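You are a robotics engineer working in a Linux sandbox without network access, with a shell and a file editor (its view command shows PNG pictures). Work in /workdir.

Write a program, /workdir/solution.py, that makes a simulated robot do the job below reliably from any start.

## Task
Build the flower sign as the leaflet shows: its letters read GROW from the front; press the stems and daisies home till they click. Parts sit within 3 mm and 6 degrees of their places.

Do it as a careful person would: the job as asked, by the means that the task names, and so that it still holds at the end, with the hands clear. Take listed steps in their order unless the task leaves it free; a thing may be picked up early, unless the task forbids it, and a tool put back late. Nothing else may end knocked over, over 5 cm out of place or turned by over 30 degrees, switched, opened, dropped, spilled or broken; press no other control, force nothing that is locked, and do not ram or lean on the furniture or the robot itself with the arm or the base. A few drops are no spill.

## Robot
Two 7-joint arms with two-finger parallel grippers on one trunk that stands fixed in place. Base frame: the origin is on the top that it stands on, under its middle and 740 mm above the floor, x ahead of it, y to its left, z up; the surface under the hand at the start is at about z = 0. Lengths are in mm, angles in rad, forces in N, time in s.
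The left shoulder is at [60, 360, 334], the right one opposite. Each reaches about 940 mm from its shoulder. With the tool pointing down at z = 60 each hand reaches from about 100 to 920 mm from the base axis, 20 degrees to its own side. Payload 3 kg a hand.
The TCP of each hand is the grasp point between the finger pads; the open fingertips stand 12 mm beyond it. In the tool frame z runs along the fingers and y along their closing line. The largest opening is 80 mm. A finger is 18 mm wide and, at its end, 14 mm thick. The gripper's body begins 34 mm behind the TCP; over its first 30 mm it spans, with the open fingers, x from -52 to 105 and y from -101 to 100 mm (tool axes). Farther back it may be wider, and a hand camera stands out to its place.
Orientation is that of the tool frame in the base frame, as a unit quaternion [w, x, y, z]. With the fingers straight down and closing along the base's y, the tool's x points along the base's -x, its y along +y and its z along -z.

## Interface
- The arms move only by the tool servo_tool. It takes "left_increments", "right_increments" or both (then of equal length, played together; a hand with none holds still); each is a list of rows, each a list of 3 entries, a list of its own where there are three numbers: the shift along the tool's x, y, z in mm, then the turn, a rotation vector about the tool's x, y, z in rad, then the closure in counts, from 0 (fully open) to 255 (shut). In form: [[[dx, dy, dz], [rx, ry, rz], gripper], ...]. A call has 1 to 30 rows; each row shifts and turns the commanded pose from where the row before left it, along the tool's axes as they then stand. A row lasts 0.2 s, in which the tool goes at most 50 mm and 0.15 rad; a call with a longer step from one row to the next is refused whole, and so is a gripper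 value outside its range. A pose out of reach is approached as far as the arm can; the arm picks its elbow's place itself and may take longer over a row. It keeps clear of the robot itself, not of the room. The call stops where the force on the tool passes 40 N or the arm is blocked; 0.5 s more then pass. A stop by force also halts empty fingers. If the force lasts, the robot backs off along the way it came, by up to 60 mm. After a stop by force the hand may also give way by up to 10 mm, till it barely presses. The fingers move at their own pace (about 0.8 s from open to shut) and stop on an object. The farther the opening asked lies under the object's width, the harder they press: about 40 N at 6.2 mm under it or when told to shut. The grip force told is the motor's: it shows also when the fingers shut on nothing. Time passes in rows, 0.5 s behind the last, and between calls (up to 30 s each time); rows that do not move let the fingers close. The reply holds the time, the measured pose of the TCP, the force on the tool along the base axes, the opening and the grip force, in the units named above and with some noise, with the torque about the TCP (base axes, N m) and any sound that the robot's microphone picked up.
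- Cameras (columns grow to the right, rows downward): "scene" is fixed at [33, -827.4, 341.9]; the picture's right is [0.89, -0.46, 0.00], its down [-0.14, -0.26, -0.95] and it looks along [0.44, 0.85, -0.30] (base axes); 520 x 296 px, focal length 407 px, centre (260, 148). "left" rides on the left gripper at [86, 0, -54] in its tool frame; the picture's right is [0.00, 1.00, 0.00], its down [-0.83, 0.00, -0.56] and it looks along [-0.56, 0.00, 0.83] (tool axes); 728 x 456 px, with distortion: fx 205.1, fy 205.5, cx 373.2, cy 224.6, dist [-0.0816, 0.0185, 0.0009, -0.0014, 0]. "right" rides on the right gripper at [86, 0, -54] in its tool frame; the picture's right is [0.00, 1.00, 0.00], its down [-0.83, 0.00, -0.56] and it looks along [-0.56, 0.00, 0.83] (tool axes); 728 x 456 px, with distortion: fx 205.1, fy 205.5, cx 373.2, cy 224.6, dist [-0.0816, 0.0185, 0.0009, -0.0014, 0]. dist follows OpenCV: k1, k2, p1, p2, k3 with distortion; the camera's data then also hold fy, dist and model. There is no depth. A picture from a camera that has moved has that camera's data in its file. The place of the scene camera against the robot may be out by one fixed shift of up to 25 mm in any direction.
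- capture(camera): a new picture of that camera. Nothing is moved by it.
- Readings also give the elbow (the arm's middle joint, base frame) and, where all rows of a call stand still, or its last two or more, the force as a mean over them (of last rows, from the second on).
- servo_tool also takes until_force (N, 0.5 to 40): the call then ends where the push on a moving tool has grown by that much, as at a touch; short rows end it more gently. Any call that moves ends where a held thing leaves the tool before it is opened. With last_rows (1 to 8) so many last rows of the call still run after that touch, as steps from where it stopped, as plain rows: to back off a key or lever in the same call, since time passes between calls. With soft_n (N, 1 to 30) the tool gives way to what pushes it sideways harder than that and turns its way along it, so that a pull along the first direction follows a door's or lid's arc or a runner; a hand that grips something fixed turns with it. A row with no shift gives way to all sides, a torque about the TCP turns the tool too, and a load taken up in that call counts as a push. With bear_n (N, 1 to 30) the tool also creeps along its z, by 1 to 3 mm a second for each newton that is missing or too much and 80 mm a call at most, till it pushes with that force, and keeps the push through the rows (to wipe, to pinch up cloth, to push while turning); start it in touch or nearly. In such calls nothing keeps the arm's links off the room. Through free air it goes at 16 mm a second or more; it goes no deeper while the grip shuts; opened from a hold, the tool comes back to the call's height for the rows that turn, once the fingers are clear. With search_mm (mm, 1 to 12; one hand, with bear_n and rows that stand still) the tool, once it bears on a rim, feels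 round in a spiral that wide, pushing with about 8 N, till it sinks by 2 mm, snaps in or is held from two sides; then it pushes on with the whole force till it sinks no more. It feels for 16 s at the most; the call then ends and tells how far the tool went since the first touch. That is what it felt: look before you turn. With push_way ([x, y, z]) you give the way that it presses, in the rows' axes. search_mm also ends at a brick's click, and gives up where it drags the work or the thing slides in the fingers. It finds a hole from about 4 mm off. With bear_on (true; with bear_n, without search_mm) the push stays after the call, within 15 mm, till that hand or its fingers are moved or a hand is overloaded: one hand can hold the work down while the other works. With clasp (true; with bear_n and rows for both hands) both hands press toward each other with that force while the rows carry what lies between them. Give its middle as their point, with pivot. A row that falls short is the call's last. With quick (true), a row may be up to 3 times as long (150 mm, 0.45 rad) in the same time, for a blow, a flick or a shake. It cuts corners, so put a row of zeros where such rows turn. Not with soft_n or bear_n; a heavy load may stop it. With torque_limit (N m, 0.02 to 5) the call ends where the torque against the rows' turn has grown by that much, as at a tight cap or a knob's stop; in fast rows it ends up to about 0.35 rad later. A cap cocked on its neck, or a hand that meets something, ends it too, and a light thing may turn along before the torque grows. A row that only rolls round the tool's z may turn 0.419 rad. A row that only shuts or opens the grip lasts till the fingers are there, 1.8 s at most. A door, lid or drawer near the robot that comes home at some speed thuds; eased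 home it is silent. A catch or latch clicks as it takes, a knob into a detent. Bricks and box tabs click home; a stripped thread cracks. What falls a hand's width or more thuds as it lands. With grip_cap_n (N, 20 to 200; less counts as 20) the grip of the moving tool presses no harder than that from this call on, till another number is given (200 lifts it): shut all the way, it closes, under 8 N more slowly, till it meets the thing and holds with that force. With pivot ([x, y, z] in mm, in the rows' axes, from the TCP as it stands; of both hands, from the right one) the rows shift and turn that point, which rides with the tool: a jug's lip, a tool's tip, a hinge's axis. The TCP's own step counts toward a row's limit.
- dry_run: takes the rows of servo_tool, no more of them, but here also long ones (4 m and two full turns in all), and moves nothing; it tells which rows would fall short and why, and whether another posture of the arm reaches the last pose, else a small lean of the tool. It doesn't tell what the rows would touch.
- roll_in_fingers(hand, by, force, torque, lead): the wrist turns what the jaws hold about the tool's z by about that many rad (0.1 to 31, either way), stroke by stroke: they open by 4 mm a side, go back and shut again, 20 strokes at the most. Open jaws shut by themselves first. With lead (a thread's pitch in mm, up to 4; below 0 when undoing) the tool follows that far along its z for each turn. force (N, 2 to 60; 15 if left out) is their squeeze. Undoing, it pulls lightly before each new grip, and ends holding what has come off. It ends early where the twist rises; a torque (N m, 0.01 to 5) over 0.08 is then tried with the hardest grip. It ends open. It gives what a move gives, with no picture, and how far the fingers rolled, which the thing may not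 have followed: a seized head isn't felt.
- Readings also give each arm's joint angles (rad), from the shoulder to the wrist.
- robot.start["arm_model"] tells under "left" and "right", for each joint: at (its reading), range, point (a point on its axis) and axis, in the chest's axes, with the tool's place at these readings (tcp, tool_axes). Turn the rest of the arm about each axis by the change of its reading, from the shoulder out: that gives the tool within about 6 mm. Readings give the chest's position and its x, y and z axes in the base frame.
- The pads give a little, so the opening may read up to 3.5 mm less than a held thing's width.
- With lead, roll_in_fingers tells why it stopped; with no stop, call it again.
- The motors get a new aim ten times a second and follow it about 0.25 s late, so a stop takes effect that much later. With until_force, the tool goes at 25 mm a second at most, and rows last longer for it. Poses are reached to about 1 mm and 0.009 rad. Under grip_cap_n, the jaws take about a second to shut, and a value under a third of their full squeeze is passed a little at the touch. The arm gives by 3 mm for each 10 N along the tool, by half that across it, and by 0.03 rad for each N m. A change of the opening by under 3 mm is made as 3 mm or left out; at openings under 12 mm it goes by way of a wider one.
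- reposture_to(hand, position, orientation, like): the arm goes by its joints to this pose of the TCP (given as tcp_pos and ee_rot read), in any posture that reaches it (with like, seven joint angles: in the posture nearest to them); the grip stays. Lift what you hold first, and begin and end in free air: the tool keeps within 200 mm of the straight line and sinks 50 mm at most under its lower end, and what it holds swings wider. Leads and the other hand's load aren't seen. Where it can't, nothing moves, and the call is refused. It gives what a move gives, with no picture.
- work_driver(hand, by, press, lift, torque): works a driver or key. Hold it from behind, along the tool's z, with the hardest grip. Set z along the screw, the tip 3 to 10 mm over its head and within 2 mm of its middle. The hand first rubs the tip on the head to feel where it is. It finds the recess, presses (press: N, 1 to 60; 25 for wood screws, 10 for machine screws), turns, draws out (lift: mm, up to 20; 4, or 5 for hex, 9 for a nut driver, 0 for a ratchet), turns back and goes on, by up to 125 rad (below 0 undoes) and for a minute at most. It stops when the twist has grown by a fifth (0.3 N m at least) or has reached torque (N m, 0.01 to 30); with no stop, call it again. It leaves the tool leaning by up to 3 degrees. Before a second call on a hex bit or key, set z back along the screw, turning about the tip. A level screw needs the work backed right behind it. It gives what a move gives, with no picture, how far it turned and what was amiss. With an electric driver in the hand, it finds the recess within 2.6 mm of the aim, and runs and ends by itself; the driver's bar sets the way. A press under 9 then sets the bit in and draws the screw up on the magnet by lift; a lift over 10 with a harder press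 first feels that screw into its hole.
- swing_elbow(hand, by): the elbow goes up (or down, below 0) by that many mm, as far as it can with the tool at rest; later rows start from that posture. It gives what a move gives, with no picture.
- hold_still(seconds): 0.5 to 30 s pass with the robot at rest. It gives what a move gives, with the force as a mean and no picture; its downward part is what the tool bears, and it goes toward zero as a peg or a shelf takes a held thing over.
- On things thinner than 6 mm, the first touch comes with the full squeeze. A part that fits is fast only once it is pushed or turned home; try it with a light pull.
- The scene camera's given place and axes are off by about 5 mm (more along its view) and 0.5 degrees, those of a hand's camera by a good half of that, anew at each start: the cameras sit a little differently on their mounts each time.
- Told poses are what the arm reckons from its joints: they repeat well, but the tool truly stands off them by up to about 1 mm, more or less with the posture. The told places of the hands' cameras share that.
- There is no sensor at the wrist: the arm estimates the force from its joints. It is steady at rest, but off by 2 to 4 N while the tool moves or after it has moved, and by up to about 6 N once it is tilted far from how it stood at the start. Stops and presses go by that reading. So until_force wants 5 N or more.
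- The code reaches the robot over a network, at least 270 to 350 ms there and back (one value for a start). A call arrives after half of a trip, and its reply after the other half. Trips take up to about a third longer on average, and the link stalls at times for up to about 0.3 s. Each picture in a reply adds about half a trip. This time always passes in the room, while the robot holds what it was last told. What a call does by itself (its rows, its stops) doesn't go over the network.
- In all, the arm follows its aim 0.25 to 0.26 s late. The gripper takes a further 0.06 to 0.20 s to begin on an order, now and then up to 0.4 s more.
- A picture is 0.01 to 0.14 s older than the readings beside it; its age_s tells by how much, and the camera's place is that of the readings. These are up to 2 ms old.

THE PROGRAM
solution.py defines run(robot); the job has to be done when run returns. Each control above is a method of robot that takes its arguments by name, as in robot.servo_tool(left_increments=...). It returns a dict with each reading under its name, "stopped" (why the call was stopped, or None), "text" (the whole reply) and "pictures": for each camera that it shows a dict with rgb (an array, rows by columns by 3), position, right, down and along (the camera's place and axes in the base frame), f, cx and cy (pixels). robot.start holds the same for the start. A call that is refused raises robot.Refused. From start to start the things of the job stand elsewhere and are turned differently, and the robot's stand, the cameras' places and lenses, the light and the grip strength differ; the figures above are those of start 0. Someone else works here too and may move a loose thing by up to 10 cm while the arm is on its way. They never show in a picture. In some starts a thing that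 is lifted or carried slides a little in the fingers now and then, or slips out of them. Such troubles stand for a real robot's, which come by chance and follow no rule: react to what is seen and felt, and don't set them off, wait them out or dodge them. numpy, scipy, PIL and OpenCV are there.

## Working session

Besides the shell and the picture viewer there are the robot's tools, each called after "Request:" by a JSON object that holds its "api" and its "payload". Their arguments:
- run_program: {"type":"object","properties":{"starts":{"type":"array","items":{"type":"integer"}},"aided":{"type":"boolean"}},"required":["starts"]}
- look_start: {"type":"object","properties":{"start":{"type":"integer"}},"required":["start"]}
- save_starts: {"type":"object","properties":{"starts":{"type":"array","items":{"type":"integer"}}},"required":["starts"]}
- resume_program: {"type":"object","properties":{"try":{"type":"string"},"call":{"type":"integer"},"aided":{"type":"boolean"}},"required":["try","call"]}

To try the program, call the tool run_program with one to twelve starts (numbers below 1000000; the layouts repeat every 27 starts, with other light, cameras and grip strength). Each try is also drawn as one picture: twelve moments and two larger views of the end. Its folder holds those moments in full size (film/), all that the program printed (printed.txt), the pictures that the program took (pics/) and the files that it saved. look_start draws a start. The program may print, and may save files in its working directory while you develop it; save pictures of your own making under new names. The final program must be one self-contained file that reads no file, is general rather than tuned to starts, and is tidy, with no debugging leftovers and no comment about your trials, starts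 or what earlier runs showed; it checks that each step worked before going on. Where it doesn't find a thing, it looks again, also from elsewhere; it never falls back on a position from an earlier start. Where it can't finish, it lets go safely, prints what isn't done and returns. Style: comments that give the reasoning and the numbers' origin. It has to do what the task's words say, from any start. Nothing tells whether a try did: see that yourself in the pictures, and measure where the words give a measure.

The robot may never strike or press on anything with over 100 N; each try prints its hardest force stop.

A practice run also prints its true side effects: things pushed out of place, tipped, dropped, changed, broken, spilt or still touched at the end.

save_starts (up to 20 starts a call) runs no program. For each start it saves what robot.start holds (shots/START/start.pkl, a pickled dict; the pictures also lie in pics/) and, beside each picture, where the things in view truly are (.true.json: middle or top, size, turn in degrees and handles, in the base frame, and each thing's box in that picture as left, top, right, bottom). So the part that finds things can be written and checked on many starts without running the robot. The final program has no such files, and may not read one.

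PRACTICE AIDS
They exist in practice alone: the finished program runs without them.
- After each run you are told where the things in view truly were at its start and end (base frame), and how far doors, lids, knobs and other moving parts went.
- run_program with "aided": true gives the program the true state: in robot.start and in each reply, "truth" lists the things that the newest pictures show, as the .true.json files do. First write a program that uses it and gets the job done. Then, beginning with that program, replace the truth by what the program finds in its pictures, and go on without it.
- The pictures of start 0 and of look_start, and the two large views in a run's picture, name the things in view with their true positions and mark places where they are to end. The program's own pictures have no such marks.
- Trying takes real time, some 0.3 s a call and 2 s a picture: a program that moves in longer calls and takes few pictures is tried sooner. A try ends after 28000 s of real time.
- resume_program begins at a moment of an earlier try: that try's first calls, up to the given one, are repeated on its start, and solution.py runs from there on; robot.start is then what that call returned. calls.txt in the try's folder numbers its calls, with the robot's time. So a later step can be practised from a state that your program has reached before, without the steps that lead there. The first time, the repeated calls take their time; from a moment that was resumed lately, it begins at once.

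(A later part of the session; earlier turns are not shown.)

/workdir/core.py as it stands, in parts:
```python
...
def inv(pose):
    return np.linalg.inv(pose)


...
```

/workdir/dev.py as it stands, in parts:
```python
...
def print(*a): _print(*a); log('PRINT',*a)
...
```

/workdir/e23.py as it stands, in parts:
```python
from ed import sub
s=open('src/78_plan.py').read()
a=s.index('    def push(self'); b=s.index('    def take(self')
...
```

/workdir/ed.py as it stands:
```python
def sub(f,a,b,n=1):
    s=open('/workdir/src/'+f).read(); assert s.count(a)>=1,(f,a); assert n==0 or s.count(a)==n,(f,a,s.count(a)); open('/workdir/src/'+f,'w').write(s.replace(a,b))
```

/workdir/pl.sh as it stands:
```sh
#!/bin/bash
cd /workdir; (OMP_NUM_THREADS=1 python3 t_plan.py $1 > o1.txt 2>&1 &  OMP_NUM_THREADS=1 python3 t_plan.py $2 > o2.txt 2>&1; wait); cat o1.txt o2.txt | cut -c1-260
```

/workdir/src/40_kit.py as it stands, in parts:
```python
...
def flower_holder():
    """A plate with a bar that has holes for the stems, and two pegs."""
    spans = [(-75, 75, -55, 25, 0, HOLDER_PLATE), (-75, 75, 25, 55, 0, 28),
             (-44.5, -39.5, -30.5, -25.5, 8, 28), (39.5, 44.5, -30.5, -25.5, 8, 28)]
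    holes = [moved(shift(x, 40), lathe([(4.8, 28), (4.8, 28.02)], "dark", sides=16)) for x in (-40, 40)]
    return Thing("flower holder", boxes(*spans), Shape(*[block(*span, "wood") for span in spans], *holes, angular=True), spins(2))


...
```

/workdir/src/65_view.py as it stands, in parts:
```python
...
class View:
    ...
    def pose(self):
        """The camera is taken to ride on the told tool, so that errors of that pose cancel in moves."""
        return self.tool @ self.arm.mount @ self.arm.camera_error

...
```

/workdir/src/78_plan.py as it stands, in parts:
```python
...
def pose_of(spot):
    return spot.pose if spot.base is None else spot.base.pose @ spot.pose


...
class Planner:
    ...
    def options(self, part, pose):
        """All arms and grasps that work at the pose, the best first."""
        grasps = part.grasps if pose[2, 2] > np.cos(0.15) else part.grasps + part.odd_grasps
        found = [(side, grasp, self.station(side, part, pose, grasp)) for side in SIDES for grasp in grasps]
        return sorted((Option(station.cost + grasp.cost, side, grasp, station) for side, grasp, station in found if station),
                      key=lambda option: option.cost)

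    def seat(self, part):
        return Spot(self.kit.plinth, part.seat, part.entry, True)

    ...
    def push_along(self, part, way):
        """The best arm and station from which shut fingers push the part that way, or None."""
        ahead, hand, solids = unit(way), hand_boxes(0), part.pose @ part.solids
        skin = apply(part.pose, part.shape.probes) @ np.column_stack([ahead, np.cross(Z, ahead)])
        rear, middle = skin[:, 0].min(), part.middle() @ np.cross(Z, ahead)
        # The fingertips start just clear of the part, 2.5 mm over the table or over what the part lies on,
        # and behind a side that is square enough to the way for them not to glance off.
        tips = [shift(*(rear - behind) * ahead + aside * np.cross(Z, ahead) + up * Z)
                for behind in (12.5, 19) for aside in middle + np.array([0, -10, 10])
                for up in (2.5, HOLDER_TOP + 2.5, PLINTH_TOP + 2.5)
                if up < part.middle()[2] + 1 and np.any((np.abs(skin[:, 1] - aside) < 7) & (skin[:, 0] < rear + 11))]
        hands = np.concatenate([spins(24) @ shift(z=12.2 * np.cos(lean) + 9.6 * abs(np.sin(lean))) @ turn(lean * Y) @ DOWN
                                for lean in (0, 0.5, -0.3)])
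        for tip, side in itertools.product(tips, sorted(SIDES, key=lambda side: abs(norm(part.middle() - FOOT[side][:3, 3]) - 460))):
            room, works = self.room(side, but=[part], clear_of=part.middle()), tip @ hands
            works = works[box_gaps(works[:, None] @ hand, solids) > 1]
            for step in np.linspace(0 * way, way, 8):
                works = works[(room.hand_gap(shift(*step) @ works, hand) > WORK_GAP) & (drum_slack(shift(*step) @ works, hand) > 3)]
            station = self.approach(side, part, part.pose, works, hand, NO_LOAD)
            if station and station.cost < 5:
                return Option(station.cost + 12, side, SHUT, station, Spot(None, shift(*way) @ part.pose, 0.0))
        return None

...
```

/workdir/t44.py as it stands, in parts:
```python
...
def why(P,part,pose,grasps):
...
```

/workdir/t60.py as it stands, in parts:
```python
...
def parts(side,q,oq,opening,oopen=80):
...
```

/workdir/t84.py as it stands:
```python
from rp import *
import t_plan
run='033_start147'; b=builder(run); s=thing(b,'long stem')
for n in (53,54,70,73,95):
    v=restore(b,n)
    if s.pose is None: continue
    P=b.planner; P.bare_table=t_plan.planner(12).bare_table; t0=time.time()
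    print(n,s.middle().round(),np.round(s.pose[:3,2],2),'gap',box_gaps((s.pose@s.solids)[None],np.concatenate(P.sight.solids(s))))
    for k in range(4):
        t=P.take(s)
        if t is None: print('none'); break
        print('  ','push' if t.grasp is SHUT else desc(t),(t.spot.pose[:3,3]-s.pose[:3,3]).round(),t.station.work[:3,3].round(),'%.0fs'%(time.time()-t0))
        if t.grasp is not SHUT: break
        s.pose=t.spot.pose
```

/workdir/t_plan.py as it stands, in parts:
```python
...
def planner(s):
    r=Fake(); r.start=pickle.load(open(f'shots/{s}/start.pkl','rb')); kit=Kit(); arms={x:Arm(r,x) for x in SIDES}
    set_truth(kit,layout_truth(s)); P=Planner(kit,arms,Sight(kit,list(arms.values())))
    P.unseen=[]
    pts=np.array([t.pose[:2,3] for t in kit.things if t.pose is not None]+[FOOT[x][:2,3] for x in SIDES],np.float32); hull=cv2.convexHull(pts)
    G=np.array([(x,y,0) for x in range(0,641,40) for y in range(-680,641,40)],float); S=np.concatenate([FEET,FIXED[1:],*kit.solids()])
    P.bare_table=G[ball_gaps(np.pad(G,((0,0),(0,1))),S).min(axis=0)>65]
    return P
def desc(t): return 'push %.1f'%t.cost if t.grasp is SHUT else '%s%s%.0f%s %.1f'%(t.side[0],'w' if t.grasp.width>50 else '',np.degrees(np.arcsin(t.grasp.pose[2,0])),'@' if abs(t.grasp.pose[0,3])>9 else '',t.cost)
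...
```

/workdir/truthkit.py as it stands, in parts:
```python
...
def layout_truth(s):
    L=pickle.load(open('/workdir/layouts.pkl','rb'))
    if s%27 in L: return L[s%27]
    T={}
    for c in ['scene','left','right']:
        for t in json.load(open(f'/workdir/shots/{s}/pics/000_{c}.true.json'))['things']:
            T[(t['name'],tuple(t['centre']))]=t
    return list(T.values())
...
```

```bash
cd /workdir; python3 - <<'E'
from ed import sub
sub('78_plan.py','for lean in (0, 0.5, -0.3)])','for lean in (0, 0.25, 0.5, 0.8, -0.3)])')
E
cat > t86.py <<'E'
from t44 import *
P=planner(15); kit=P.kit
for p in kit.parts[:8]: p.fitted=True
d=kit.daisies[0]; print([p.pose[:3,3] for p in kit.daisies],pose_of(P.seat(d))[:3,3],pose_of(P.seat(kit.pots[1]))[:3,3],[p.pose[:3,3] for p in kit.pots])
why(P,d,d.pose,d.grasps); print([desc(o) for o in P.options(d,pose_of(P.seat(d)))])
E
(OMP_NUM_THREADS=1 timeout 280 python3 t84.py > o4.txt &); OMP_NUM_THREADS=1 timeout 280 python3 t86.py; grep -h "=== TAKE" runs/031_start123/log.txt; sleep 5; cat o4.txt; diff <(sed -n '/def station/,/def gap_on/p' src_bak5/78_plan.py) <(sed -n '/def station/,/def gap_on/p' src/78_plan.py) | grep '^<'
```

```text
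[array([ 305., -136.,    8.]), array([472., -32.,   0.])] [281.11 432.89 138.  ] [268.89  83.11  28.  ] [array([155., 265.,   0.]), array([ 48., 154.,   0.])]
l lean 0 guard ok 40 best hand gap -3.9, with way up -3.9 n 0 postures 0 slack -99.0 None
l lean -24 guard ok 40 best hand gap -3.2, with way up -3.2 n 0 postures 0 slack -99.0 None
l lean -15 guard ok 40 best hand gap -3.2, with way up -3.2 n 0 postures 0 slack -99.0 None
l lean 15 guard ok 40 best hand gap -3.2, with way up -3.2 n 0 postures 0 slack -99.0 None
l lean 30 guard ok 40 best hand gap -3.2, with way up -3.2 n 0 postures 0 slack -99.0 None
l lean 45 guard ok 40 best hand gap -3.2, with way up -3.2 n 0 postures 0 slack -99.0 None
l lean 52 guard ok 40 best hand gap -3.2, with way up -3.2 n 0 postures 0 slack -99.0 None
l lean -30 guard ok 40 best hand gap -3.2, with way up -3.2 n 0 postures 0 slack -99.0 None
l lean 53 guard ok 40 best hand gap -1.1, with way up -1.1 n 0 postures 0 slack -99.0 None
r lean 0 guard ok 40 best hand gap -3.9, with way up -3.9 n 0 postures 0 slack -99.0 None
r lean -24 guard ok 40 best hand gap -3.2, with way up -3.2 n 0 postures 0 slack -99.0 None
r lean -15 guard ok 40 best hand gap -3.2, with way up -3.2 n 0 postures 0 slack -99.0 None
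r lean 15 guard ok 40 best hand gap -3.2, with way up -3.2 n 0 postures 0 slack -99.0 None
r lean 30 guard ok 40 best hand gap -3.2, with way up -3.2 n 0 postures 0 slack -99.0 None
r lean 45 guard ok 40 best hand gap -3.2, with way up -3.2 n 0 postures 0 slack -99.0 None
r lean 52 guard ok 40 best hand gap -3.2, with way up -3.2 n 0 postures 0 slack -99.0 None
r lean -30 guard ok 40 best hand gap -3.2, with way up -3.2 n 0 postures 0 slack -99.0 None
r lean 53 guard ok 40 best hand gap -1.1, with way up -1.1 n 0 postures 0 slack -99.0 None
['l45 0.8', 'l52 0.9', 'l30 0.9', 'r-24 0.9', 'r-15 1.0', 'l-24 1.1', 'r45 1.1', 'r30 1.2', 'r52 1.2', 'l53 1.2', 'l15 1.3', 'r-30 1.3', 'l-30 1.4', 'r53 1.6', 'r15 1.7', 'l-15 1.9']
=== TAKE R l12 cost 3.1  real 613
=== TAKE G l55 cost 3.2  real 756
=== TAKE O l24 cost 1.5  real 906
=== TAKE W l24 cost 1.0  real 1016
=== TAKE long stem r-15 cost 1.3  real 1156
=== TAKE short stem r0 cost 0.2  real 1270
=== TAKE pot for the long stem l45 cost 7.9  real 1376
=== TAKE pot for the short stem r52 cost 1.8  real 1503
=== TAKE white daisy l52 cost 1.6  real 1641
=== TAKE purple daisy r0 cost 0.9  real 1809
<     def station(self, side, part, pose, grasp):
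<         works = works[works[:, 2, 2] < 0.1]
<         hand, load = hand_boxes(openings_for(grasp)[-1]), inv(grasp.pose) @ part.solids
<         # Near an arm's foot the hand hovers a little farther out, where the guard lets it travel.
<         aside = shift(*sum(30 * unit(way) * (norm(way) < 260) for way in (pose[:2, 3] - foot[:2, 3] for foot in FOOT.values())))
<         return best_station(room, works, hovers, costs, hand, load, self.arms[side].posture)
```

```bash
cd /workdir; cat o4.txt; cat truthkit.py; grep -n "find white\|find flower\|refit white" runs/031_start123/log.txt | cut -c1-150;  grep -n "find white\|find flower\|find purple" runs/033_start152/log.txt | cut -c1-150; python3 - <<'E'
from t44 import *
for s in (15,17):
    P=planner(s); kit=P.kit
    print([(inv(kit.flower_holder.pose)@d.pose)[:3,3] for d in kit.daisies],[t for t in layout_truth(s) if 'daisy' in t['name']])
E
```

```text
import json, pickle
def layout_truth(s):
    L=pickle.load(open('/workdir/layouts.pkl','rb'))
    if s%27 in L: return L[s%27]
    T={}
    for c in ['scene','left','right']:
        for t in json.load(open(f'/workdir/shots/{s}/pics/000_{c}.true.json'))['things']:
            T[(t['name'],tuple(t['centre']))]=t
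    return list(T.values())
def set_truth(kit,things,fill=True):
    g=lambda n:[t for t in things if t['name']==n]
    def P(t,dz=0): return on_table(t['centre'][0],t['centre'][1],np.radians(t['yaw']),t['foot_top_z'][0]+dz)
    for th,n in ((kit.plinth,'sign plinth'),(kit.letter_holder,'letter holder'),(kit.flower_holder,'flower holder'),(kit.leaflet,'leaflet'),(kit.stems[0],'long stem'),(kit.stems[1],'short stem')):
        if g(n): th.pose=P(g(n)[0])
    for th,n in zip(kit.letters,('gee','ar','oh','double-u')):
        if g(n+' letter'): th.pose=P(g(n+' letter')[0]); th.pose[2,3]=g(n+' letter')[0]['centre'][2]-32
    for ths,n in ((kit.pots,'little pot'),(kit.daisies,'daisy head')):
        for th,t in zip(ths,g(n)):
            th.pose=P(t); th.pose[2,3]=0
            if t['tilt']>5: th.pose=th.pose@th.tipped(38*X)[0]
    if fill:
        if kit.letter_holder.pose is None: kit.letter_holder.pose=kit.letters[1].pose@shift(-47,35,-21)
        if kit.letters[2].pose is None: kit.letters[2].pose=kit.letter_holder.pose@shift(-47,-35,21)
        if kit.flower_holder.pose is None and kit.stems[0].pose is not None: kit.flower_holder.pose=kit.stems[0].pose@shift(-40,-40,-8)
        if kit.stems[0].pose is None and kit.flower_holder.pose is not None:
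            kit.stems[0].pose=kit.flower_holder.pose@shift(40,40,8); kit.stems[1].pose=kit.flower_holder.pose@shift(-40,40,8)
    for d in kit.daisies:
        if d.pose is not None and kit.flower_holder.pose is not None and np.all(np.abs(apply(inv(kit.flower_holder.pose),d.pose[:3,3]))[:2]<[70,50]): d.pose[2,3]=8
37:   find flower holder m 0.48 n 818 1.5s [358. -86.  -0.] err [-1.  -1.1 -0. ] tilt 0.0/0 dyaw 0.4
41:   find white daisy m 0.45 n 355 4.3s [ 307. -128.   14.] err [-0.9  0.3  0.9] tilt 59.9/56
503:   find white daisy m 0.45 n 111 1.1s [ 302. -132.    9.] err [-5.6 -2.7 -2.7] tilt 48.3/56
508:   find white daisy m 0.23 n 201 1.1s [ 295. -137.    4.] err [-12.1  -6.   -6.9] tilt 38.3/56
523:   refit white daisy m 0.57 n 110 moved [-0.2 -1.2 -0.1] err [-0.8 -0.9  1.2] tilt 52.0/56
527:   refit white daisy m 0.57 n 112 moved [ 0.3  0.  -0. ] err [-0.5 -0.8  1.2] tilt 52.2/56
530:   refit white daisy m 0.52 n 117 moved [-0.3 -0.4 -0. ] err [-0.8 -1.3  1.1] tilt 52.4/56
38:   find flower holder m 0.45 n 723 1.1s [ 398. -352.   -0.] no truth
42:   find white daisy m 0.27 n 257 5.2s [ 383. -410.    4.] err [ 2.3  1.1 -7.8] tilt 38.0/34
43:   find purple daisy m 0.42 n 317 1.6s [ 127. -181.   -0.] err [-0.6 -1.   0.1] tilt 0.9/0
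[array([ 69.96, -24.96,   8.  ]), array([-98.52,  76.62,   0.  ])] [{'name': 'daisy head', 'centre': [305.0, -136.0, 18.0], 'size': [46.0, 46.0, 17.0], 'yaw': 94.0, 'tilt': 56, 'foot_top_z': [-10.0, 46.0]}, {'name': 'daisy head', 'centre': [472.0, -32.0, 9.0], 'size': [46.0, 46.0, 17.0], 'yaw': -154.0, 'tilt': 0, 'foot_top_z': [0.0, 17.0]}]
[array([ 58.23, -35.13,   8.  ]), array([-231.48, -221.58,    0.  ])] [{'name': 'daisy head', 'centre': [378.0, -416.0, 19.0], 'size': [46.0, 46.0, 17.0], 'yaw': 15.0, 'tilt': 34, 'foot_top_z': [-1.0, 39.0]}, {'name': 'daisy head', 'centre': [127.0, -180.0, 9.0], 'size': [46.0, 46.0, 17.0], 'yaw': 74.0, 'tilt': 0, 'foot_top_z': [0.0, 17.0]}]
```

```bash
cd /workdir; cat o4.txt; (./pl.sh 8,9,17,18,19,20,21,22,24,25,26,14,7 0,1,2,3,4,5,6,10,11,12,13,23 > o5.txt 2>&1 &); cat src/10_poses.py; sed -n 50,96p src/20_kinematics.py; cat src/35_shapes.py
```

```text
import contextlib
import functools
import itertools
from collections import namedtuple

import cv2
import numpy as np
from scipy.optimize import least_squares
from scipy.sparse.csgraph import dijkstra
from scipy.spatial.transform import Rotation

SIDES = ("left", "right")
OTHER = {"left": "right", "right": "left"}


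class Trouble(Exception):
    """A step did not work; its text says what was seen or felt."""


# --------------------------------------------------------------------------------------------
# Poses are 4 x 4 matrices, in mm and rad.
# --------------------------------------------------------------------------------------------

X, Y, Z = np.eye(3)
DOWN = np.diag([-1.0, 1.0, -1.0, 1.0])  # fingers straight down, closing along y


def shift(x=0.0, y=0.0, z=0.0):
    pose = np.eye(4)
    pose[:3, 3] = x, y, z
    return pose


def turn(vector):
    pose = np.eye(4)
    pose[:3, :3] = cv2.Rodrigues(np.asarray(vector, float))[0]
    return pose


def spins(count):
    return np.array([turn(2 * np.pi * i / count * Z) for i in range(count)])


def inv(pose):
    return np.linalg.inv(pose)


def apply(pose, points):
    return np.asarray(points, float) @ pose[:3, :3].T + pose[:3, 3]


def turn_vector(pose):
    return Rotation.from_matrix(pose[..., :3, :3]).as_rotvec()


def heading(pose):
    return np.arctan2(pose[1, 0], pose[0, 0])


def on_table(x, y, yaw, z=0.0):
    return shift(x, y, z) @ turn(yaw * Z)


def dot(a, b):
    return np.einsum("...i,...i", a, b)


def norm(vectors):
    return np.sqrt(dot(vectors, vectors))


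def unit(vectors):
    return vectors / np.maximum(norm(vectors), 1e-9)[..., None]


def between(a, b, part):
    """The pose that far along the straight way from a to b."""
    pose = a @ turn(part * turn_vector(inv(a) @ b))
    pose[:3, 3] = a[:3, 3] + part * (b[:3, 3] - a[:3, 3])
    return pose


def apart(a, b):
    """Distance and angle between two poses."""
    return norm(a[:3, 3] - b[:3, 3]), norm(turn_vector(inv(a) @ b))


def nearest(poses, pose):
    """That of the poses which is turned the least against the pose."""
    return poses[np.argmin(norm(turn_vector(inv(pose) @ poses)))]


    t7 = np.tile(ROLLS * SIGN[side][6], len(flange))[:, None]
    x7, y7, z7, origin = np.moveaxis(flange[number, :3], 2, 0)
    x6, y6 = np.cos(t7) * x7 - np.sin(t7) * y7, -z7
    wrist = origin - 88 * x6
    upper, fore = np.hypot(316, 82.5), np.hypot(384, 82.5)
    found = []
    with np.errstate(invalid="ignore", divide="ignore"):
        t4 = -np.arccos((dot(wrist, wrist) - upper ** 2 - fore ** 2) / (2 * upper * fore))[:, None]
        t4 -= np.arctan(82.5 / 316) + np.arctan(82.5 / 384)
        across = 316 * np.sin(t4) + 82.5 * np.cos(t4) - 82.5  # the wrist in the elbow's axes
        along = 316 * np.cos(t4) - 82.5 * np.sin(t4) + 384
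        u, v = dot(wrist, x6)[:, None], dot(wrist, y6)[:, None]
        for wrist_way, shoulder_way in itertools.product((1, -1), repeat=2):
            t6 = np.arctan2(u, v) + wrist_way * np.arccos(along / np.hypot(u, v))
            x5, z5 = np.cos(t6) * x6 - np.sin(t6) * y6, np.sin(t6) * x6 + np.cos(t6) * y6
            x4 = (wrist - along * z5) / across
            t5 = np.arctan2(-dot(x5, np.cross(x4, z5)), dot(x5, x4))
            x3, z3 = np.cos(t4) * x4 - np.sin(t4) * z5, np.sin(t4) * x4 + np.cos(t4) * z5
            t2 = shoulder_way * np.arccos(z3[:, 2])
            t1 = np.arctan2(shoulder_way * z3[:, 1], shoulder_way * z3[:, 0])
            z2 = np.stack([-np.sin(t1), np.cos(t1), 0 * t1], axis=1)
            t3 = np.arctan2(dot(x3, z2), dot(x3, np.cross(z2, z3)))
            found.append(np.column_stack([t1, t2, t3, t4, t5, t6, t7]))
        postures = ((np.concatenate(found) - ZERO) * SIGN[side] - LOWEST) % (2 * np.pi) + LOWEST
        good = np.all(joint_room(postures) > 0, axis=1)
    return postures[good], np.tile(number, 4)[good]


def follow(side, postures, poses):
    """Where the joints go when each tool is led to a nearby pose with the least joint motion.

    Returns the postures and whether each got there.
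    """
    postures = np.array(postures)
    for _ in range(6):
        frames = link_frames(side, postures)
        tool = frames[:, 8]
        # 200 mm a radian makes turns and shifts count about alike.
        miss = np.hstack([(poses[..., :3, 3] - tool[:, :3, 3]) / 200,
                          turn_vector(poses[..., :3, :3] @ tool[:, :3, :3].transpose(0, 2, 1))])
        axes = frames[:, 1:8, :3, 2] * SIGN[side][:, None]
        rates = np.concatenate([np.cross(axes, tool[:, None, :3, 3] - frames[:, 1:8, :3, 3]) / 200, axes], axis=2)
        pull = np.linalg.solve(rates.transpose(0, 2, 1) @ rates + 1e-3 * np.eye(6), miss[..., None])
        postures += np.clip((rates @ pull)[..., 0], -0.3, 0.3)
    return postures, norm(miss) < 2e-3


# --------------------------------------------------------------------------------------------
# Shapes, for comparing with pictures. A loft is a row of rings of points, closed at both ends,
# with a colour for the first end, for each span between rings and for the last end.
# --------------------------------------------------------------------------------------------

# Colours as the logs of red / green and blue / green, against grey; read off pictures of the kit.
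# Shade and glare move a colour toward grey, so it spreads along that way more than across it.
COLOURS = {"table": (-0.16, 0.22), "blue": (-0.29, 0.28), "green": (-0.37, -0.14), "leaf": (-0.47, -0.42),
           "pink": (0.37, 0.12), "purple": (0.25, 0.46), "yellow": (0.11, -0.58), "amber": (0.21, -0.82),
           "wood": (0.25, -0.28), "clay": (0.54, -0.30), "white": (0.01, -0.01), "dark": (0.24, -0.10)}
# The pictures blur colour more than brightness: what thin or small patches may be taken for.
BLURS_INTO = {"leaf": {"green": 1.0, "yellow": 0.6}, "amber": {"yellow": 1.0, "wood": 0.6}, "clay": {"dark": 0.4, "pink": 0.3},
               "wood": {"yellow": 0.3, "clay": 0.3}}
COLOUR_NUMBER = {name: i for i, name in enumerate(COLOURS)}
HUES = unit(np.array(list(COLOURS.values()), np.float32))
DEPTHS = norm(np.array(list(COLOURS.values()), np.float32))
SPREAD_ALONG = np.where(np.array(list(COLOURS)) == "table", 0.05, 0.06 + 0.1 * DEPTHS).astype(np.float32)
SPREAD_ACROSS = np.where(np.isin(list(COLOURS), ("table", "blue")), 0.03, 0.045 + 0.03 * DEPTHS).astype(np.float32)
PROBES = 100


def loft(rings, *colours):
    return np.array(rings, float), list(colours) if len(colours) > 1 else list(colours) * (len(rings) + 1)


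def moved(pose, body):
    return apply(pose, body[0]), body[1]


def lathe(profile, *colours, sides=32):
    """A round body from points (r, z)."""
    return loft([(spins(sides) @ [r, 0, z, 1])[:, :3] for r, z in profile], *colours)


def block(x0, x1, y0, y1, z0, z1, *colours):
    return loft([[(x0, y0, z), (x1, y0, z), (x1, y1, z), (x0, y1, z)] for z in (z0, z1)], *colours)


def stroke(sections, colour):
    """A letter's stroke from its sections, each an outer and an inner point (x, z, x, z)."""
    y = LETTER_DEPTH / 2
    return loft([[(a, -y, b), (a, y, b), (c, y, d), (c, -y, d)] for a, b, c, d in sections], colour)


def bend(x, z, first, last):
    """Sections round a corner, from and to so many degrees: 18 mm outer radius, 16 mm of stroke."""
    return [(x + 18 * np.cos(a), z + 18 * np.sin(a), x + 2 * np.cos(a), z + 2 * np.sin(a))
            for a in np.radians(np.linspace(first, last, 7))]


class Shape:
    """Triangles, points along the edges that may show as lines, and probes spread over the skin.

    On an angular shape the light also brings out sharp edges between faces of one colour.
    """

    def __init__(self, *lofts, angular=False):
        self.lofts, self.angular = lofts, angular
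        corners, faces, colours = [], [], []
        for rings, names in lofts:
            number = len(corners) + np.arange(rings[..., 0].size).reshape(rings.shape[:2])
            beside = np.roll(number, -1, axis=1)
            spans = [np.column_stack([np.full(len(number[0]) - 2, number[0, 0]), number[0, 2:], number[0, 1:-1]])]
            spans += [np.concatenate([np.column_stack([a, b, d]), np.column_stack([a, d, c])])
                      for a, b, c, d in zip(number, beside, number[1:], beside[1:])]
            spans += [(spans[0] + number[-1, 0] - number[0, 0])[:, ::-1]]
            corners += list(rings.reshape(-1, 3))
            inside_out = np.linalg.det(np.array(corners)[np.concatenate(spans)]).sum() < 0
            for span, name in zip(spans, names):
                faces += list(span[:, ::-1] if inside_out else span)
                colours += [COLOUR_NUMBER[name]] * len(span)
        corners, faces = np.array(corners), np.array(faces)
        self.triangles = corners[faces]
        self.colours = np.array(colours)
        areas = np.cross(self.triangles[:, 1] - self.triangles[:, 0], self.triangles[:, 2] - self.triangles[:, 0]) / 2
        self.normals = unit(areas)
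        self.middle = (corners.min(axis=0) + corners.max(axis=0)) / 2
        self.radius = norm(corners - self.middle).max()

        sides = np.sort(np.stack([faces, np.roll(faces, 1, axis=1)], axis=2).reshape(-1, 2), axis=1)
        order = np.lexsort(sides.T)
        ends, pairs = corners[sides[order[::2]]], order.reshape(-1, 2) // 3
        bent = (dot(*self.normals[pairs.T]) < 0.999) | np.not_equal(*self.colours[pairs.T])
        ends, pairs = ends[bent], pairs[bent]
        counts = np.ceil(norm(ends[:, 1] - ends[:, 0]) / max(1.0, self.radius / 100) + 1e-6).astype(int)
        self.line_faces = np.repeat(pairs, counts, axis=0)
        self.line_steps = np.repeat((ends[:, 1] - ends[:, 0]) / counts[:, None], counts, axis=0)
        along = np.concatenate([np.arange(count) + 0.5 for count in counts])[:, None]
        self.line_points = np.repeat(ends[:, 0], counts, axis=0) + along * self.line_steps

        share = np.cumsum(norm(areas))
        self.probe_faces = np.searchsorted(share, (np.arange(PROBES) + 0.5) / PROBES * share[-1])
        mix = np.random.default_rng(0).dirichlet(np.ones(3), PROBES)
        self.probes = (mix[:, None] @ self.triangles[self.probe_faces])[:, 0]

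    def differ(self, a, b):
        """Whether the faces of these numbers look different."""
        return (self.colours[a] != self.colours[b]) | (self.angular & (dot(self.normals[a], self.normals[b]) < 0.6))

    def first_hits(self, eye, rays):
        """For each unit ray from the eye the face that it meets first (-1: none) and how far off."""
        facing = np.nonzero(dot(self.normals, eye - self.triangles[:, 0]) > 0)[0]
        spokes = (self.triangles[facing] - eye).astype(np.float32)
        walls = np.cross(spokes, np.roll(spokes, 1, axis=1))
        rays = rays.astype(np.float32)
        inside = (rays @ walls[:, 0].T >= 0) & (rays @ walls[:, 1].T >= 0) & (rays @ walls[:, 2].T >= 0)
        ray, face = np.nonzero(inside)
        normals = self.normals[facing[face]]
        far = dot(spokes[face, 0], normals) / np.minimum(dot(rays[ray], normals), -1e-9)
        order = np.argsort(-far)  # so that the nearest is written last
        hits, ranges = np.full(len(rays), -1), np.full(len(rays), np.inf)
        hits[ray[order]], ranges[ray[order]] = facing[face[order]], far[order]
        return hits, ranges
```

```bash
cd /workdir; cat src/65_view.py; sed -n 110,160p src/70_fit.py; cat src/72_search.py
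```

```text
# --------------------------------------------------------------------------------------------
# Pictures.
# --------------------------------------------------------------------------------------------

def box_ranges(eye, rays, solids):
    """How far each unit ray goes till it meets one of the boxes."""
    to_box = np.moveaxis(inv(solids)[:, :3], 1, 0)
    start, way = (to_box @ [*eye, 1])[..., None], to_box[..., :3] @ rays.T + 1e-12
    middle, half = -start / way, 1 / np.abs(way)
    enter, leave = functools.reduce(np.maximum, middle - half), functools.reduce(np.minimum, middle + half)
    return np.where((enter < leave) & (enter > 0), enter, np.inf).min(axis=0, initial=np.inf)


def ball_ranges(eye, rays, balls):
    along = rays @ (balls[:, :3] - eye).T
    chord = balls[:, 3] ** 2 - norm(balls[:, :3] - eye) ** 2 + along ** 2
    return np.where((chord > 0) & (along > 0), along - np.sqrt(np.abs(chord)), np.inf).min(axis=1)


def sample(image, pixels):
    flat = pixels.reshape(-1, pixels.shape[-2] or 1, 2).astype(np.float32)
    values = cv2.remap(image, flat, None, cv2.INTER_LINEAR, borderMode=cv2.BORDER_REPLICATE) if flat.size else np.zeros(0)
    return values.reshape(pixels.shape[:-1] + image.shape[2:])


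def distort(flat, distortion):
    k1, k2, p1, p2, k3 = distortion
    r = dot(flat, flat)[..., None]
    return flat * (1 + r * (k1 + r * (k2 + r * k3)) + 2 * flat @ [[p2], [p1]]) + r * [p2, p1]


@functools.lru_cache
def ray_table(size, focal, centre, distortion):
    """The ray through each pixel, in the camera's axes."""
    flat = aim = (np.stack(np.meshgrid(*map(np.arange, size)), axis=-1) - centre) / focal
    for _ in range(12):
        flat = flat + 0.7 * (aim - distort(flat, distortion))
    return np.pad(flat, ((0, 0), (0, 0), (0, 1)), constant_values=1).astype(np.float32)


def chroma(rgb):
    logs = np.log(rgb + 8)  # the 8 keeps the grain of dark places from counting
    return logs[..., ::2] - logs[..., 1:2]


class View:
    """A picture from a hand's camera, with the robot as it then stood."""

    def __init__(self, picture, arm, arms):
        self.arm, self.tool, self.opening = arm, arm.pose, arm.opening
        self.rgb = picture["rgb"].astype(np.float32)
        self.focal = np.array([picture["f"], picture["fy"]])
        self.centre = np.array([picture["cx"], picture["cy"]])
        self.distortion = picture["dist"]
        self.size = np.array(self.rgb.shape[1::-1])
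        self.ray_table = ray_table(*map(tuple, (self.size, self.focal, self.centre, self.distortion)))
        self.balls = np.concatenate([limb_balls(a.side, link_frames(a.side, a.posture))[0, LINK <= (5 if a is arm else 7)]
                                     for a in arms]) + [0, 0, 0, 10]
        self.solids = np.concatenate([FIXED[1:], FEET, arm.pose @ hand_boxes(arm.opening)[[0, 5, 6, 7, 8]]]
                                     + [a.pose @ hand_boxes(a.opening) for a in arms if a is not arm])
        self.balance()

    def balance(self):
        """Takes the exposure from the table top, and the camera's colour cast from it and the wood.

        Glare moves those two colours opposite ways, so it cancels in their mean.
        """
        pixels = np.stack(np.meshgrid(np.arange(4, self.size[0], 5), np.arange(4, 300, 5)), axis=-1).reshape(-1, 2)
        rays, eye = self.rays(pixels), self.pose[:3, 3]
        spots = eye - rays * eye[2] / np.minimum(rays[:, 2:], -1e-3)
        rgb = self.rgb[pixels[:, 1], pixels[:, 0]]
        casts = chroma(rgb) - np.array([COLOURS["table"], COLOURS["wood"]])[:, None]
        table, wood = np.all(np.abs(spots - [300, 0, 0]) < [330, 750, 1], axis=1) & (norm(casts - self.arm.cast) < 0.17)
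        self.brightness = np.median(rgb[table if table.sum() > 200 else ...].max(axis=1))
        if table.sum() > 800 and wood.sum() > 80:
            self.arm.cast = (np.median(casts[0, table], axis=0) + np.median(casts[1, wood], axis=0)) / 2
        self.cast = self.arm.cast.astype(np.float32)

    def chances(self, rgb, shade=0.0):
        """For each pixel value the chance of each of the COLOURS; shade is that of grey being white."""
        tint = chroma(rgb) - self.cast
        along, across = tint @ HUES.T - DEPTHS, tint @ (HUES[:, ::-1] * np.float32([1, -1])).T
        off = (along / SPREAD_ALONG) ** 2 + (across / SPREAD_ACROSS) ** 2
        near = 1 / (1 + off / 8)
        odds = np.square(np.square(near)) * near / (SPREAD_ALONG * SPREAD_ACROSS)
        light = functools.reduce(np.maximum, np.moveaxis(rgb, -1, 0)) / self.brightness
        odds[..., COLOUR_NUMBER["dark"]] /= 1 + (light / 0.75) ** 8
        chances = odds / (odds @ np.ones((len(COLOURS), 1), np.float32) + 0.5)
        chances[..., COLOUR_NUMBER["white"]] *= 1 - (1 - shade) / (1 + (light / 0.8) ** 6)
        # The W has nearly the table's hue, but where the light falls on it, it is about half as bright again.
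        chances[..., COLOUR_NUMBER["blue"]] += chances[..., COLOUR_NUMBER["table"]] * np.clip(4 * (light - 1.2), 0, 1)
        for name, likes in BLURS_INTO.items():
            chances[..., COLOUR_NUMBER[name]] += sum(share * chances[..., COLOUR_NUMBER[like]] for like, share in likes.items())
        return chances

    def colour_maps(self):
        return np.moveaxis(200 * self.chances(cv2.GaussianBlur(self.rgb, (0, 0), 0.6)), 2, 0).astype(np.uint8)

    @property
    def pose(self):
        """The camera is taken to ride on the told tool, so that errors of that pose cancel in moves."""
        return self.tool @ self.arm.mount @ self.arm.camera_error

    def pixels(self, points):
        """Where points show; those behind the camera fall far outside the picture."""
        local = (points - self.pose[:3, 3]) @ self.pose[:3, :3]
        return distort(np.clip(local[..., :2] / np.maximum(local[..., 2:], 1e-3), -5, 5), self.distortion) * self.focal + self.centre

    def rays(self, pixels):
        return unit(sample(self.ray_table, pixels)) @ self.pose[:3, :3].T

    def frames(self, pixels, border=4):
        inside = np.abs(pixels - (self.size - 1) / 2) < self.size / 2 - border
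        return inside[..., 0] & inside[..., 1]

    def free_range(self, rays, solids):
        eye = self.pose[:3, 3]
        return np.minimum(box_ranges(eye, rays, np.concatenate([self.solids, *solids])), ball_ranges(eye, rays, self.balls))

    def coarse_sight(self):
        """The rays through every third pixel, and how far the robot lets them go."""
        pixels = np.stack(np.meshgrid(*[np.arange(1, size, 3) for size in self.size]), axis=-1)
        rays = self.rays(pixels)
        return rays, np.array([self.free_range(row, []) for row in rays])

    def range_map(self, solids):
        rays, ranges = self.coarse_sight
        for solid in solids:
            ranges = np.minimum(ranges, box_ranges(self.pose[:3, 3], rays.reshape(-1, 3), solid).reshape(ranges.shape))
        return cv2.resize(np.minimum(ranges, 1e4).astype(np.float32), tuple(self.size), interpolation=cv2.INTER_NEAREST)


# Points on the lines that a shape should show: where they are on it, the direction across the
# line in the picture, and the colours' numbers behind and ahead in that direction (-1: background).
Lines = namedtuple("Lines", "view points across behind ahead")


def lines_of(shape, pose, view, solids):
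    """The shape's outline and colour borders, as far as the robot and the solids leave them in view."""
    eye = apply(inv(pose), view.pose[:3, 3])
    facing = dot(shape.normals, eye - shape.triangles[:, 0]) > 0
    a, b = shape.line_faces.T
    shown = (facing[a] != facing[b]) | (facing[a] & shape.differ(a, b))
    points = shape.line_points[shown]
    pixels = view.pixels(apply(pose, points))
    steps = view.pixels(apply(pose, points + shape.line_steps[shown])) - pixels
    run = np.cumsum(np.append(0, np.minimum(norm(steps), 10) * view.frames(pixels)))[1:]
    total = run.max(initial=0)
    chosen = np.unique(np.searchsorted(run, np.arange(0.5, total, np.clip(total / 240, 1.5, 6))))
    points, pixels, across = points[chosen], pixels[chosen], unit(steps[chosen]) @ [[0, -1], [1, 0]]
    ranges = norm(points - eye)
    sides = np.array([-across, across])
    faces, far = shape.first_hits(eye, view.rays(pixels + 0.6 * sides).reshape(-1, 3) @ pose[:3, :3])
    free = view.free_range(view.rays(pixels + 1.5 * sides).reshape(-1, 3), solids)
    faces, far, free = (values.reshape(2, -1) for values in (faces, far, free))
    good = np.all((far > 0.9 * ranges) & (free > 0.985 * ranges - 1), axis=0) & np.any(far < 1.1 * ranges, axis=0)
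    good &= shape.differ(*faces) | (np.minimum(*faces) < 0)
    return Lines(view, points[good], across[good], *np.append(shape.colours, -1)[faces[:, good]])


        pose = frame @ twisted(twist) @ inv(frame) @ pose
        agreement = np.concatenate([plain / (1 + ((miss - rate @ twist) / 1.2) ** 4) for rate, (miss, plain) in zip(rates, edges)])
        match, length = agreement.mean(), len(agreement)
    return Fit(pose, match, length, spread)


def pad_lines(view):
    """The borders of the dark finger pads that the camera sees, in the tool frame."""
    x, y, back, tip = 9.4, view.opening / 2 + 9.3, -5.7, 8.6  # measured on calibrated pictures
    corners = np.array([(x, y - 7, tip), (x, y, tip), (x, y, back), (-x, y, back), (-x, y - 7, back)])
    points = np.linspace(corners[:-1], corners[1:], 12)[2:-2].reshape(-1, 3)
    steps = np.tile(unit(np.diff(corners, axis=0)), (8, 1))
    points, steps = np.vstack([points, points * [1, -1, 1]]), np.vstack([steps, steps * [-1, 1, -1]])
    along = unit(view.pixels(apply(view.tool, points + steps)) - view.pixels(apply(view.tool, points)))
    return Lines(view, points, along @ [[0, -1], [1, 0]], np.full(len(points), COLOUR_NUMBER["dark"]), np.full(len(points), -1))


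def calibrate(arms, views, kit, things, reaches):
    """Finds where the cameras truly sit, and with that anew where the things stand on the table.

    The pads are near and tell mostly a camera's shift; the things are far and tell its turn.
    """
    spreads = np.concatenate([MOUNT_ERROR] * len(arms) + [[20, 20, 1e-3, 1e-6, 1e-6, 0.2]] * len(things))
    for reach in reaches:
        equations = []
        frames = [shift(*thing.pose[:3, 3]) for thing in things]
        for view in views:
            targets = [(lines_of(thing.shape, thing.pose, view, kit.solids(but=[thing])), thing.pose) for thing in things]
            parts = []
            for k, (lines, pose) in enumerate(targets + [(pad_lines(view), view.tool)] * (view.opening > 70)):
                if len(lines.points) > 3:
                    rates = np.zeros((len(lines.points), len(arms) + len(things), 6))
                    rates[:, arms.index(view.arm)] = -edge_rates(lines, pose, view.pose)
                    if k < len(things):
                        rates[:, len(arms) + k] = edge_rates(lines, pose, frames[k])
                    parts.append((rates.reshape(len(rates), -1), edge_rates(lines, pose, view.tool) * (k < len(things)),
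                                  *find_edges(lines, pose, reach)))
            if parts:
                equations.append([np.concatenate(column) for column in zip(*parts)])
        offsets = np.concatenate([twist_of(arm.camera_error) for arm in arms] + [np.zeros(6 * len(things))])
        twists, spread = (values.reshape(-1, 6) for values in solve_twists(equations, spreads, offsets, 0.3 + reach / 6))
        for arm, twist in zip(arms, twists):
            arm.camera_error = arm.camera_error @ twisted(twist)
        for thing, frame, twist in zip(things, frames, twists[len(arms):]):
            thing.pose = frame @ twisted(twist) @ inv(frame) @ thing.pose
    return spread[:len(arms)]


class ColourSearch:
    """Looks for the poses at which a shape's main colour shows in the pictures."""

    def __init__(self, shape, views, solids, is_possible):
        self.shape, self.views, self.is_possible, self.random = shape, views, is_possible, np.random.default_rng(0)
        colours = shape.colours[shape.probe_faces]
        colour = np.bincount(colours).argmax()
        self.probes, self.normals = shape.probes[colours == colour], shape.normals[shape.probe_faces[colours == colour]]
        self.ranges = [view.range_map(solids) for view in views]
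        self.evidence = []
        for view in views:
            # A wide stretch of the colour, such as the floor or the table top, counts for nothing.
            shown = view.colour_maps[colour].astype(np.float32) / 200
            width = int(3.5 * shape.radius * view.focal[0] / max(view.pose[2, 3], 100))
            self.evidence.append(shown - 0.25 - 0.75 * cv2.blur(shown, (width, width)))

    def seeds(self, rests, count):
        """Poses, each one of the rests turned and shifted on the table, with a probe on a likely pixel."""
        found = []
        for view, evidence, ranges in zip(self.views, self.evidence, self.ranges):
            likely = np.argwhere(evidence > 0.1)
            rows, columns = likely[self.random.integers(len(likely), size=count if len(likely) else 0)].T
            poses = spins(360)[self.random.integers(360, size=len(rows))] @ self.random.choice(rests, len(rows))
            probes = (poses[:, :3, :3] @ self.random.choice(self.probes, len(rows))[..., None])[..., 0] + poses[:, :3, 3]
            rays, eye = view.rays(np.column_stack([columns, rows])), view.pose[:3, 3]
            far = (probes[:, 2] - eye[2]) / np.minimum(rays[:, 2], -1e-3)
            poses[:, :2, 3] += (eye + far[:, None] * rays - probes)[:, :2]
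            found.append(poses[(far > 0) & (far < ranges[rows, columns])])
        found = np.concatenate(found)
        return found[self.is_possible(found)]

    def scores(self, poses):
        points = self.probes @ poses[:, :3, :3].transpose(0, 2, 1) + poses[:, None, :3, 3]
        normals = self.normals @ poses[:, :3, :3].transpose(0, 2, 1)
        total = np.zeros(len(poses))
        for view, evidence, ranges in zip(self.views, self.evidence, self.ranges):
            to_eye, pixels = view.pose[:3, 3] - points, view.pixels(points)
            far = norm(to_eye)
            weights = np.maximum(0, dot(normals, to_eye)) / far ** 2
            total += np.sum(weights * sample(evidence, pixels) * view.frames(pixels) * (far < sample(ranges, pixels) + 3), axis=1)
        return total * self.is_possible(poses)

    def distinct(self, poses, scores, count):
        """The best poses that put the shape at clearly different places."""
        order = np.argsort(-scores)[:400]
        order = order[scores[order] > 0]
        marks = self.probes[::7] @ poses[order, :3, :3].transpose(0, 2, 1) + poses[order, None, :3, 3]
        middles, sizes = marks.mean(axis=1), marks.std(axis=1)
        open_ones, chosen = np.ones(len(order), bool), []
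        while open_ones.any() and len(chosen) < count:
            i = np.argmax(open_ones)
            chosen.append(order[i])
            open_ones &= norm(middles - middles[i]) + 2 * norm(sizes - sizes[i]) > 0.2 * self.shape.radius + 2
        return poses[chosen]

    def jostled(self, poses, freedom, step):
        """The poses, each shifted and turned about the shape's middle by about so many of its radii."""
        poses = np.array(poses)
        twists = self.random.normal(size=(len(poses), 6)) * freedom * step
        turned = Rotation.from_rotvec(1.5 * twists[:, 3:]).as_matrix() @ poses[:, :3, :3]
        poses[:, :3, 3] += self.shape.radius * twists[:, :3] + (poses[:, :3, :3] - turned) @ self.shape.middle
        poses[:, :3, :3] = turned
        return poses

    def climb(self, poses, freedom, count):
        """The best few poses near the given ones, by random steps that get shorter."""
        for keep, step in ((4 * count, 0.2), (4 * count, 0.12), (2 * count, 0.08), (2 * count, 0.05), (count, 0.03), (count, 0.02)):
            poses = self.distinct(poses, self.scores(poses), keep) if len(poses) else poses
            if not len(poses):
                break
            trials = np.concatenate([poses[None], [self.jostled(poses, freedom, step) for _ in range(24)]])
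            best = self.scores(trials.reshape(-1, 4, 4)).reshape(len(trials), -1).argmax(axis=0)
            poses = trials[best, np.arange(len(poses))]
        return poses
```

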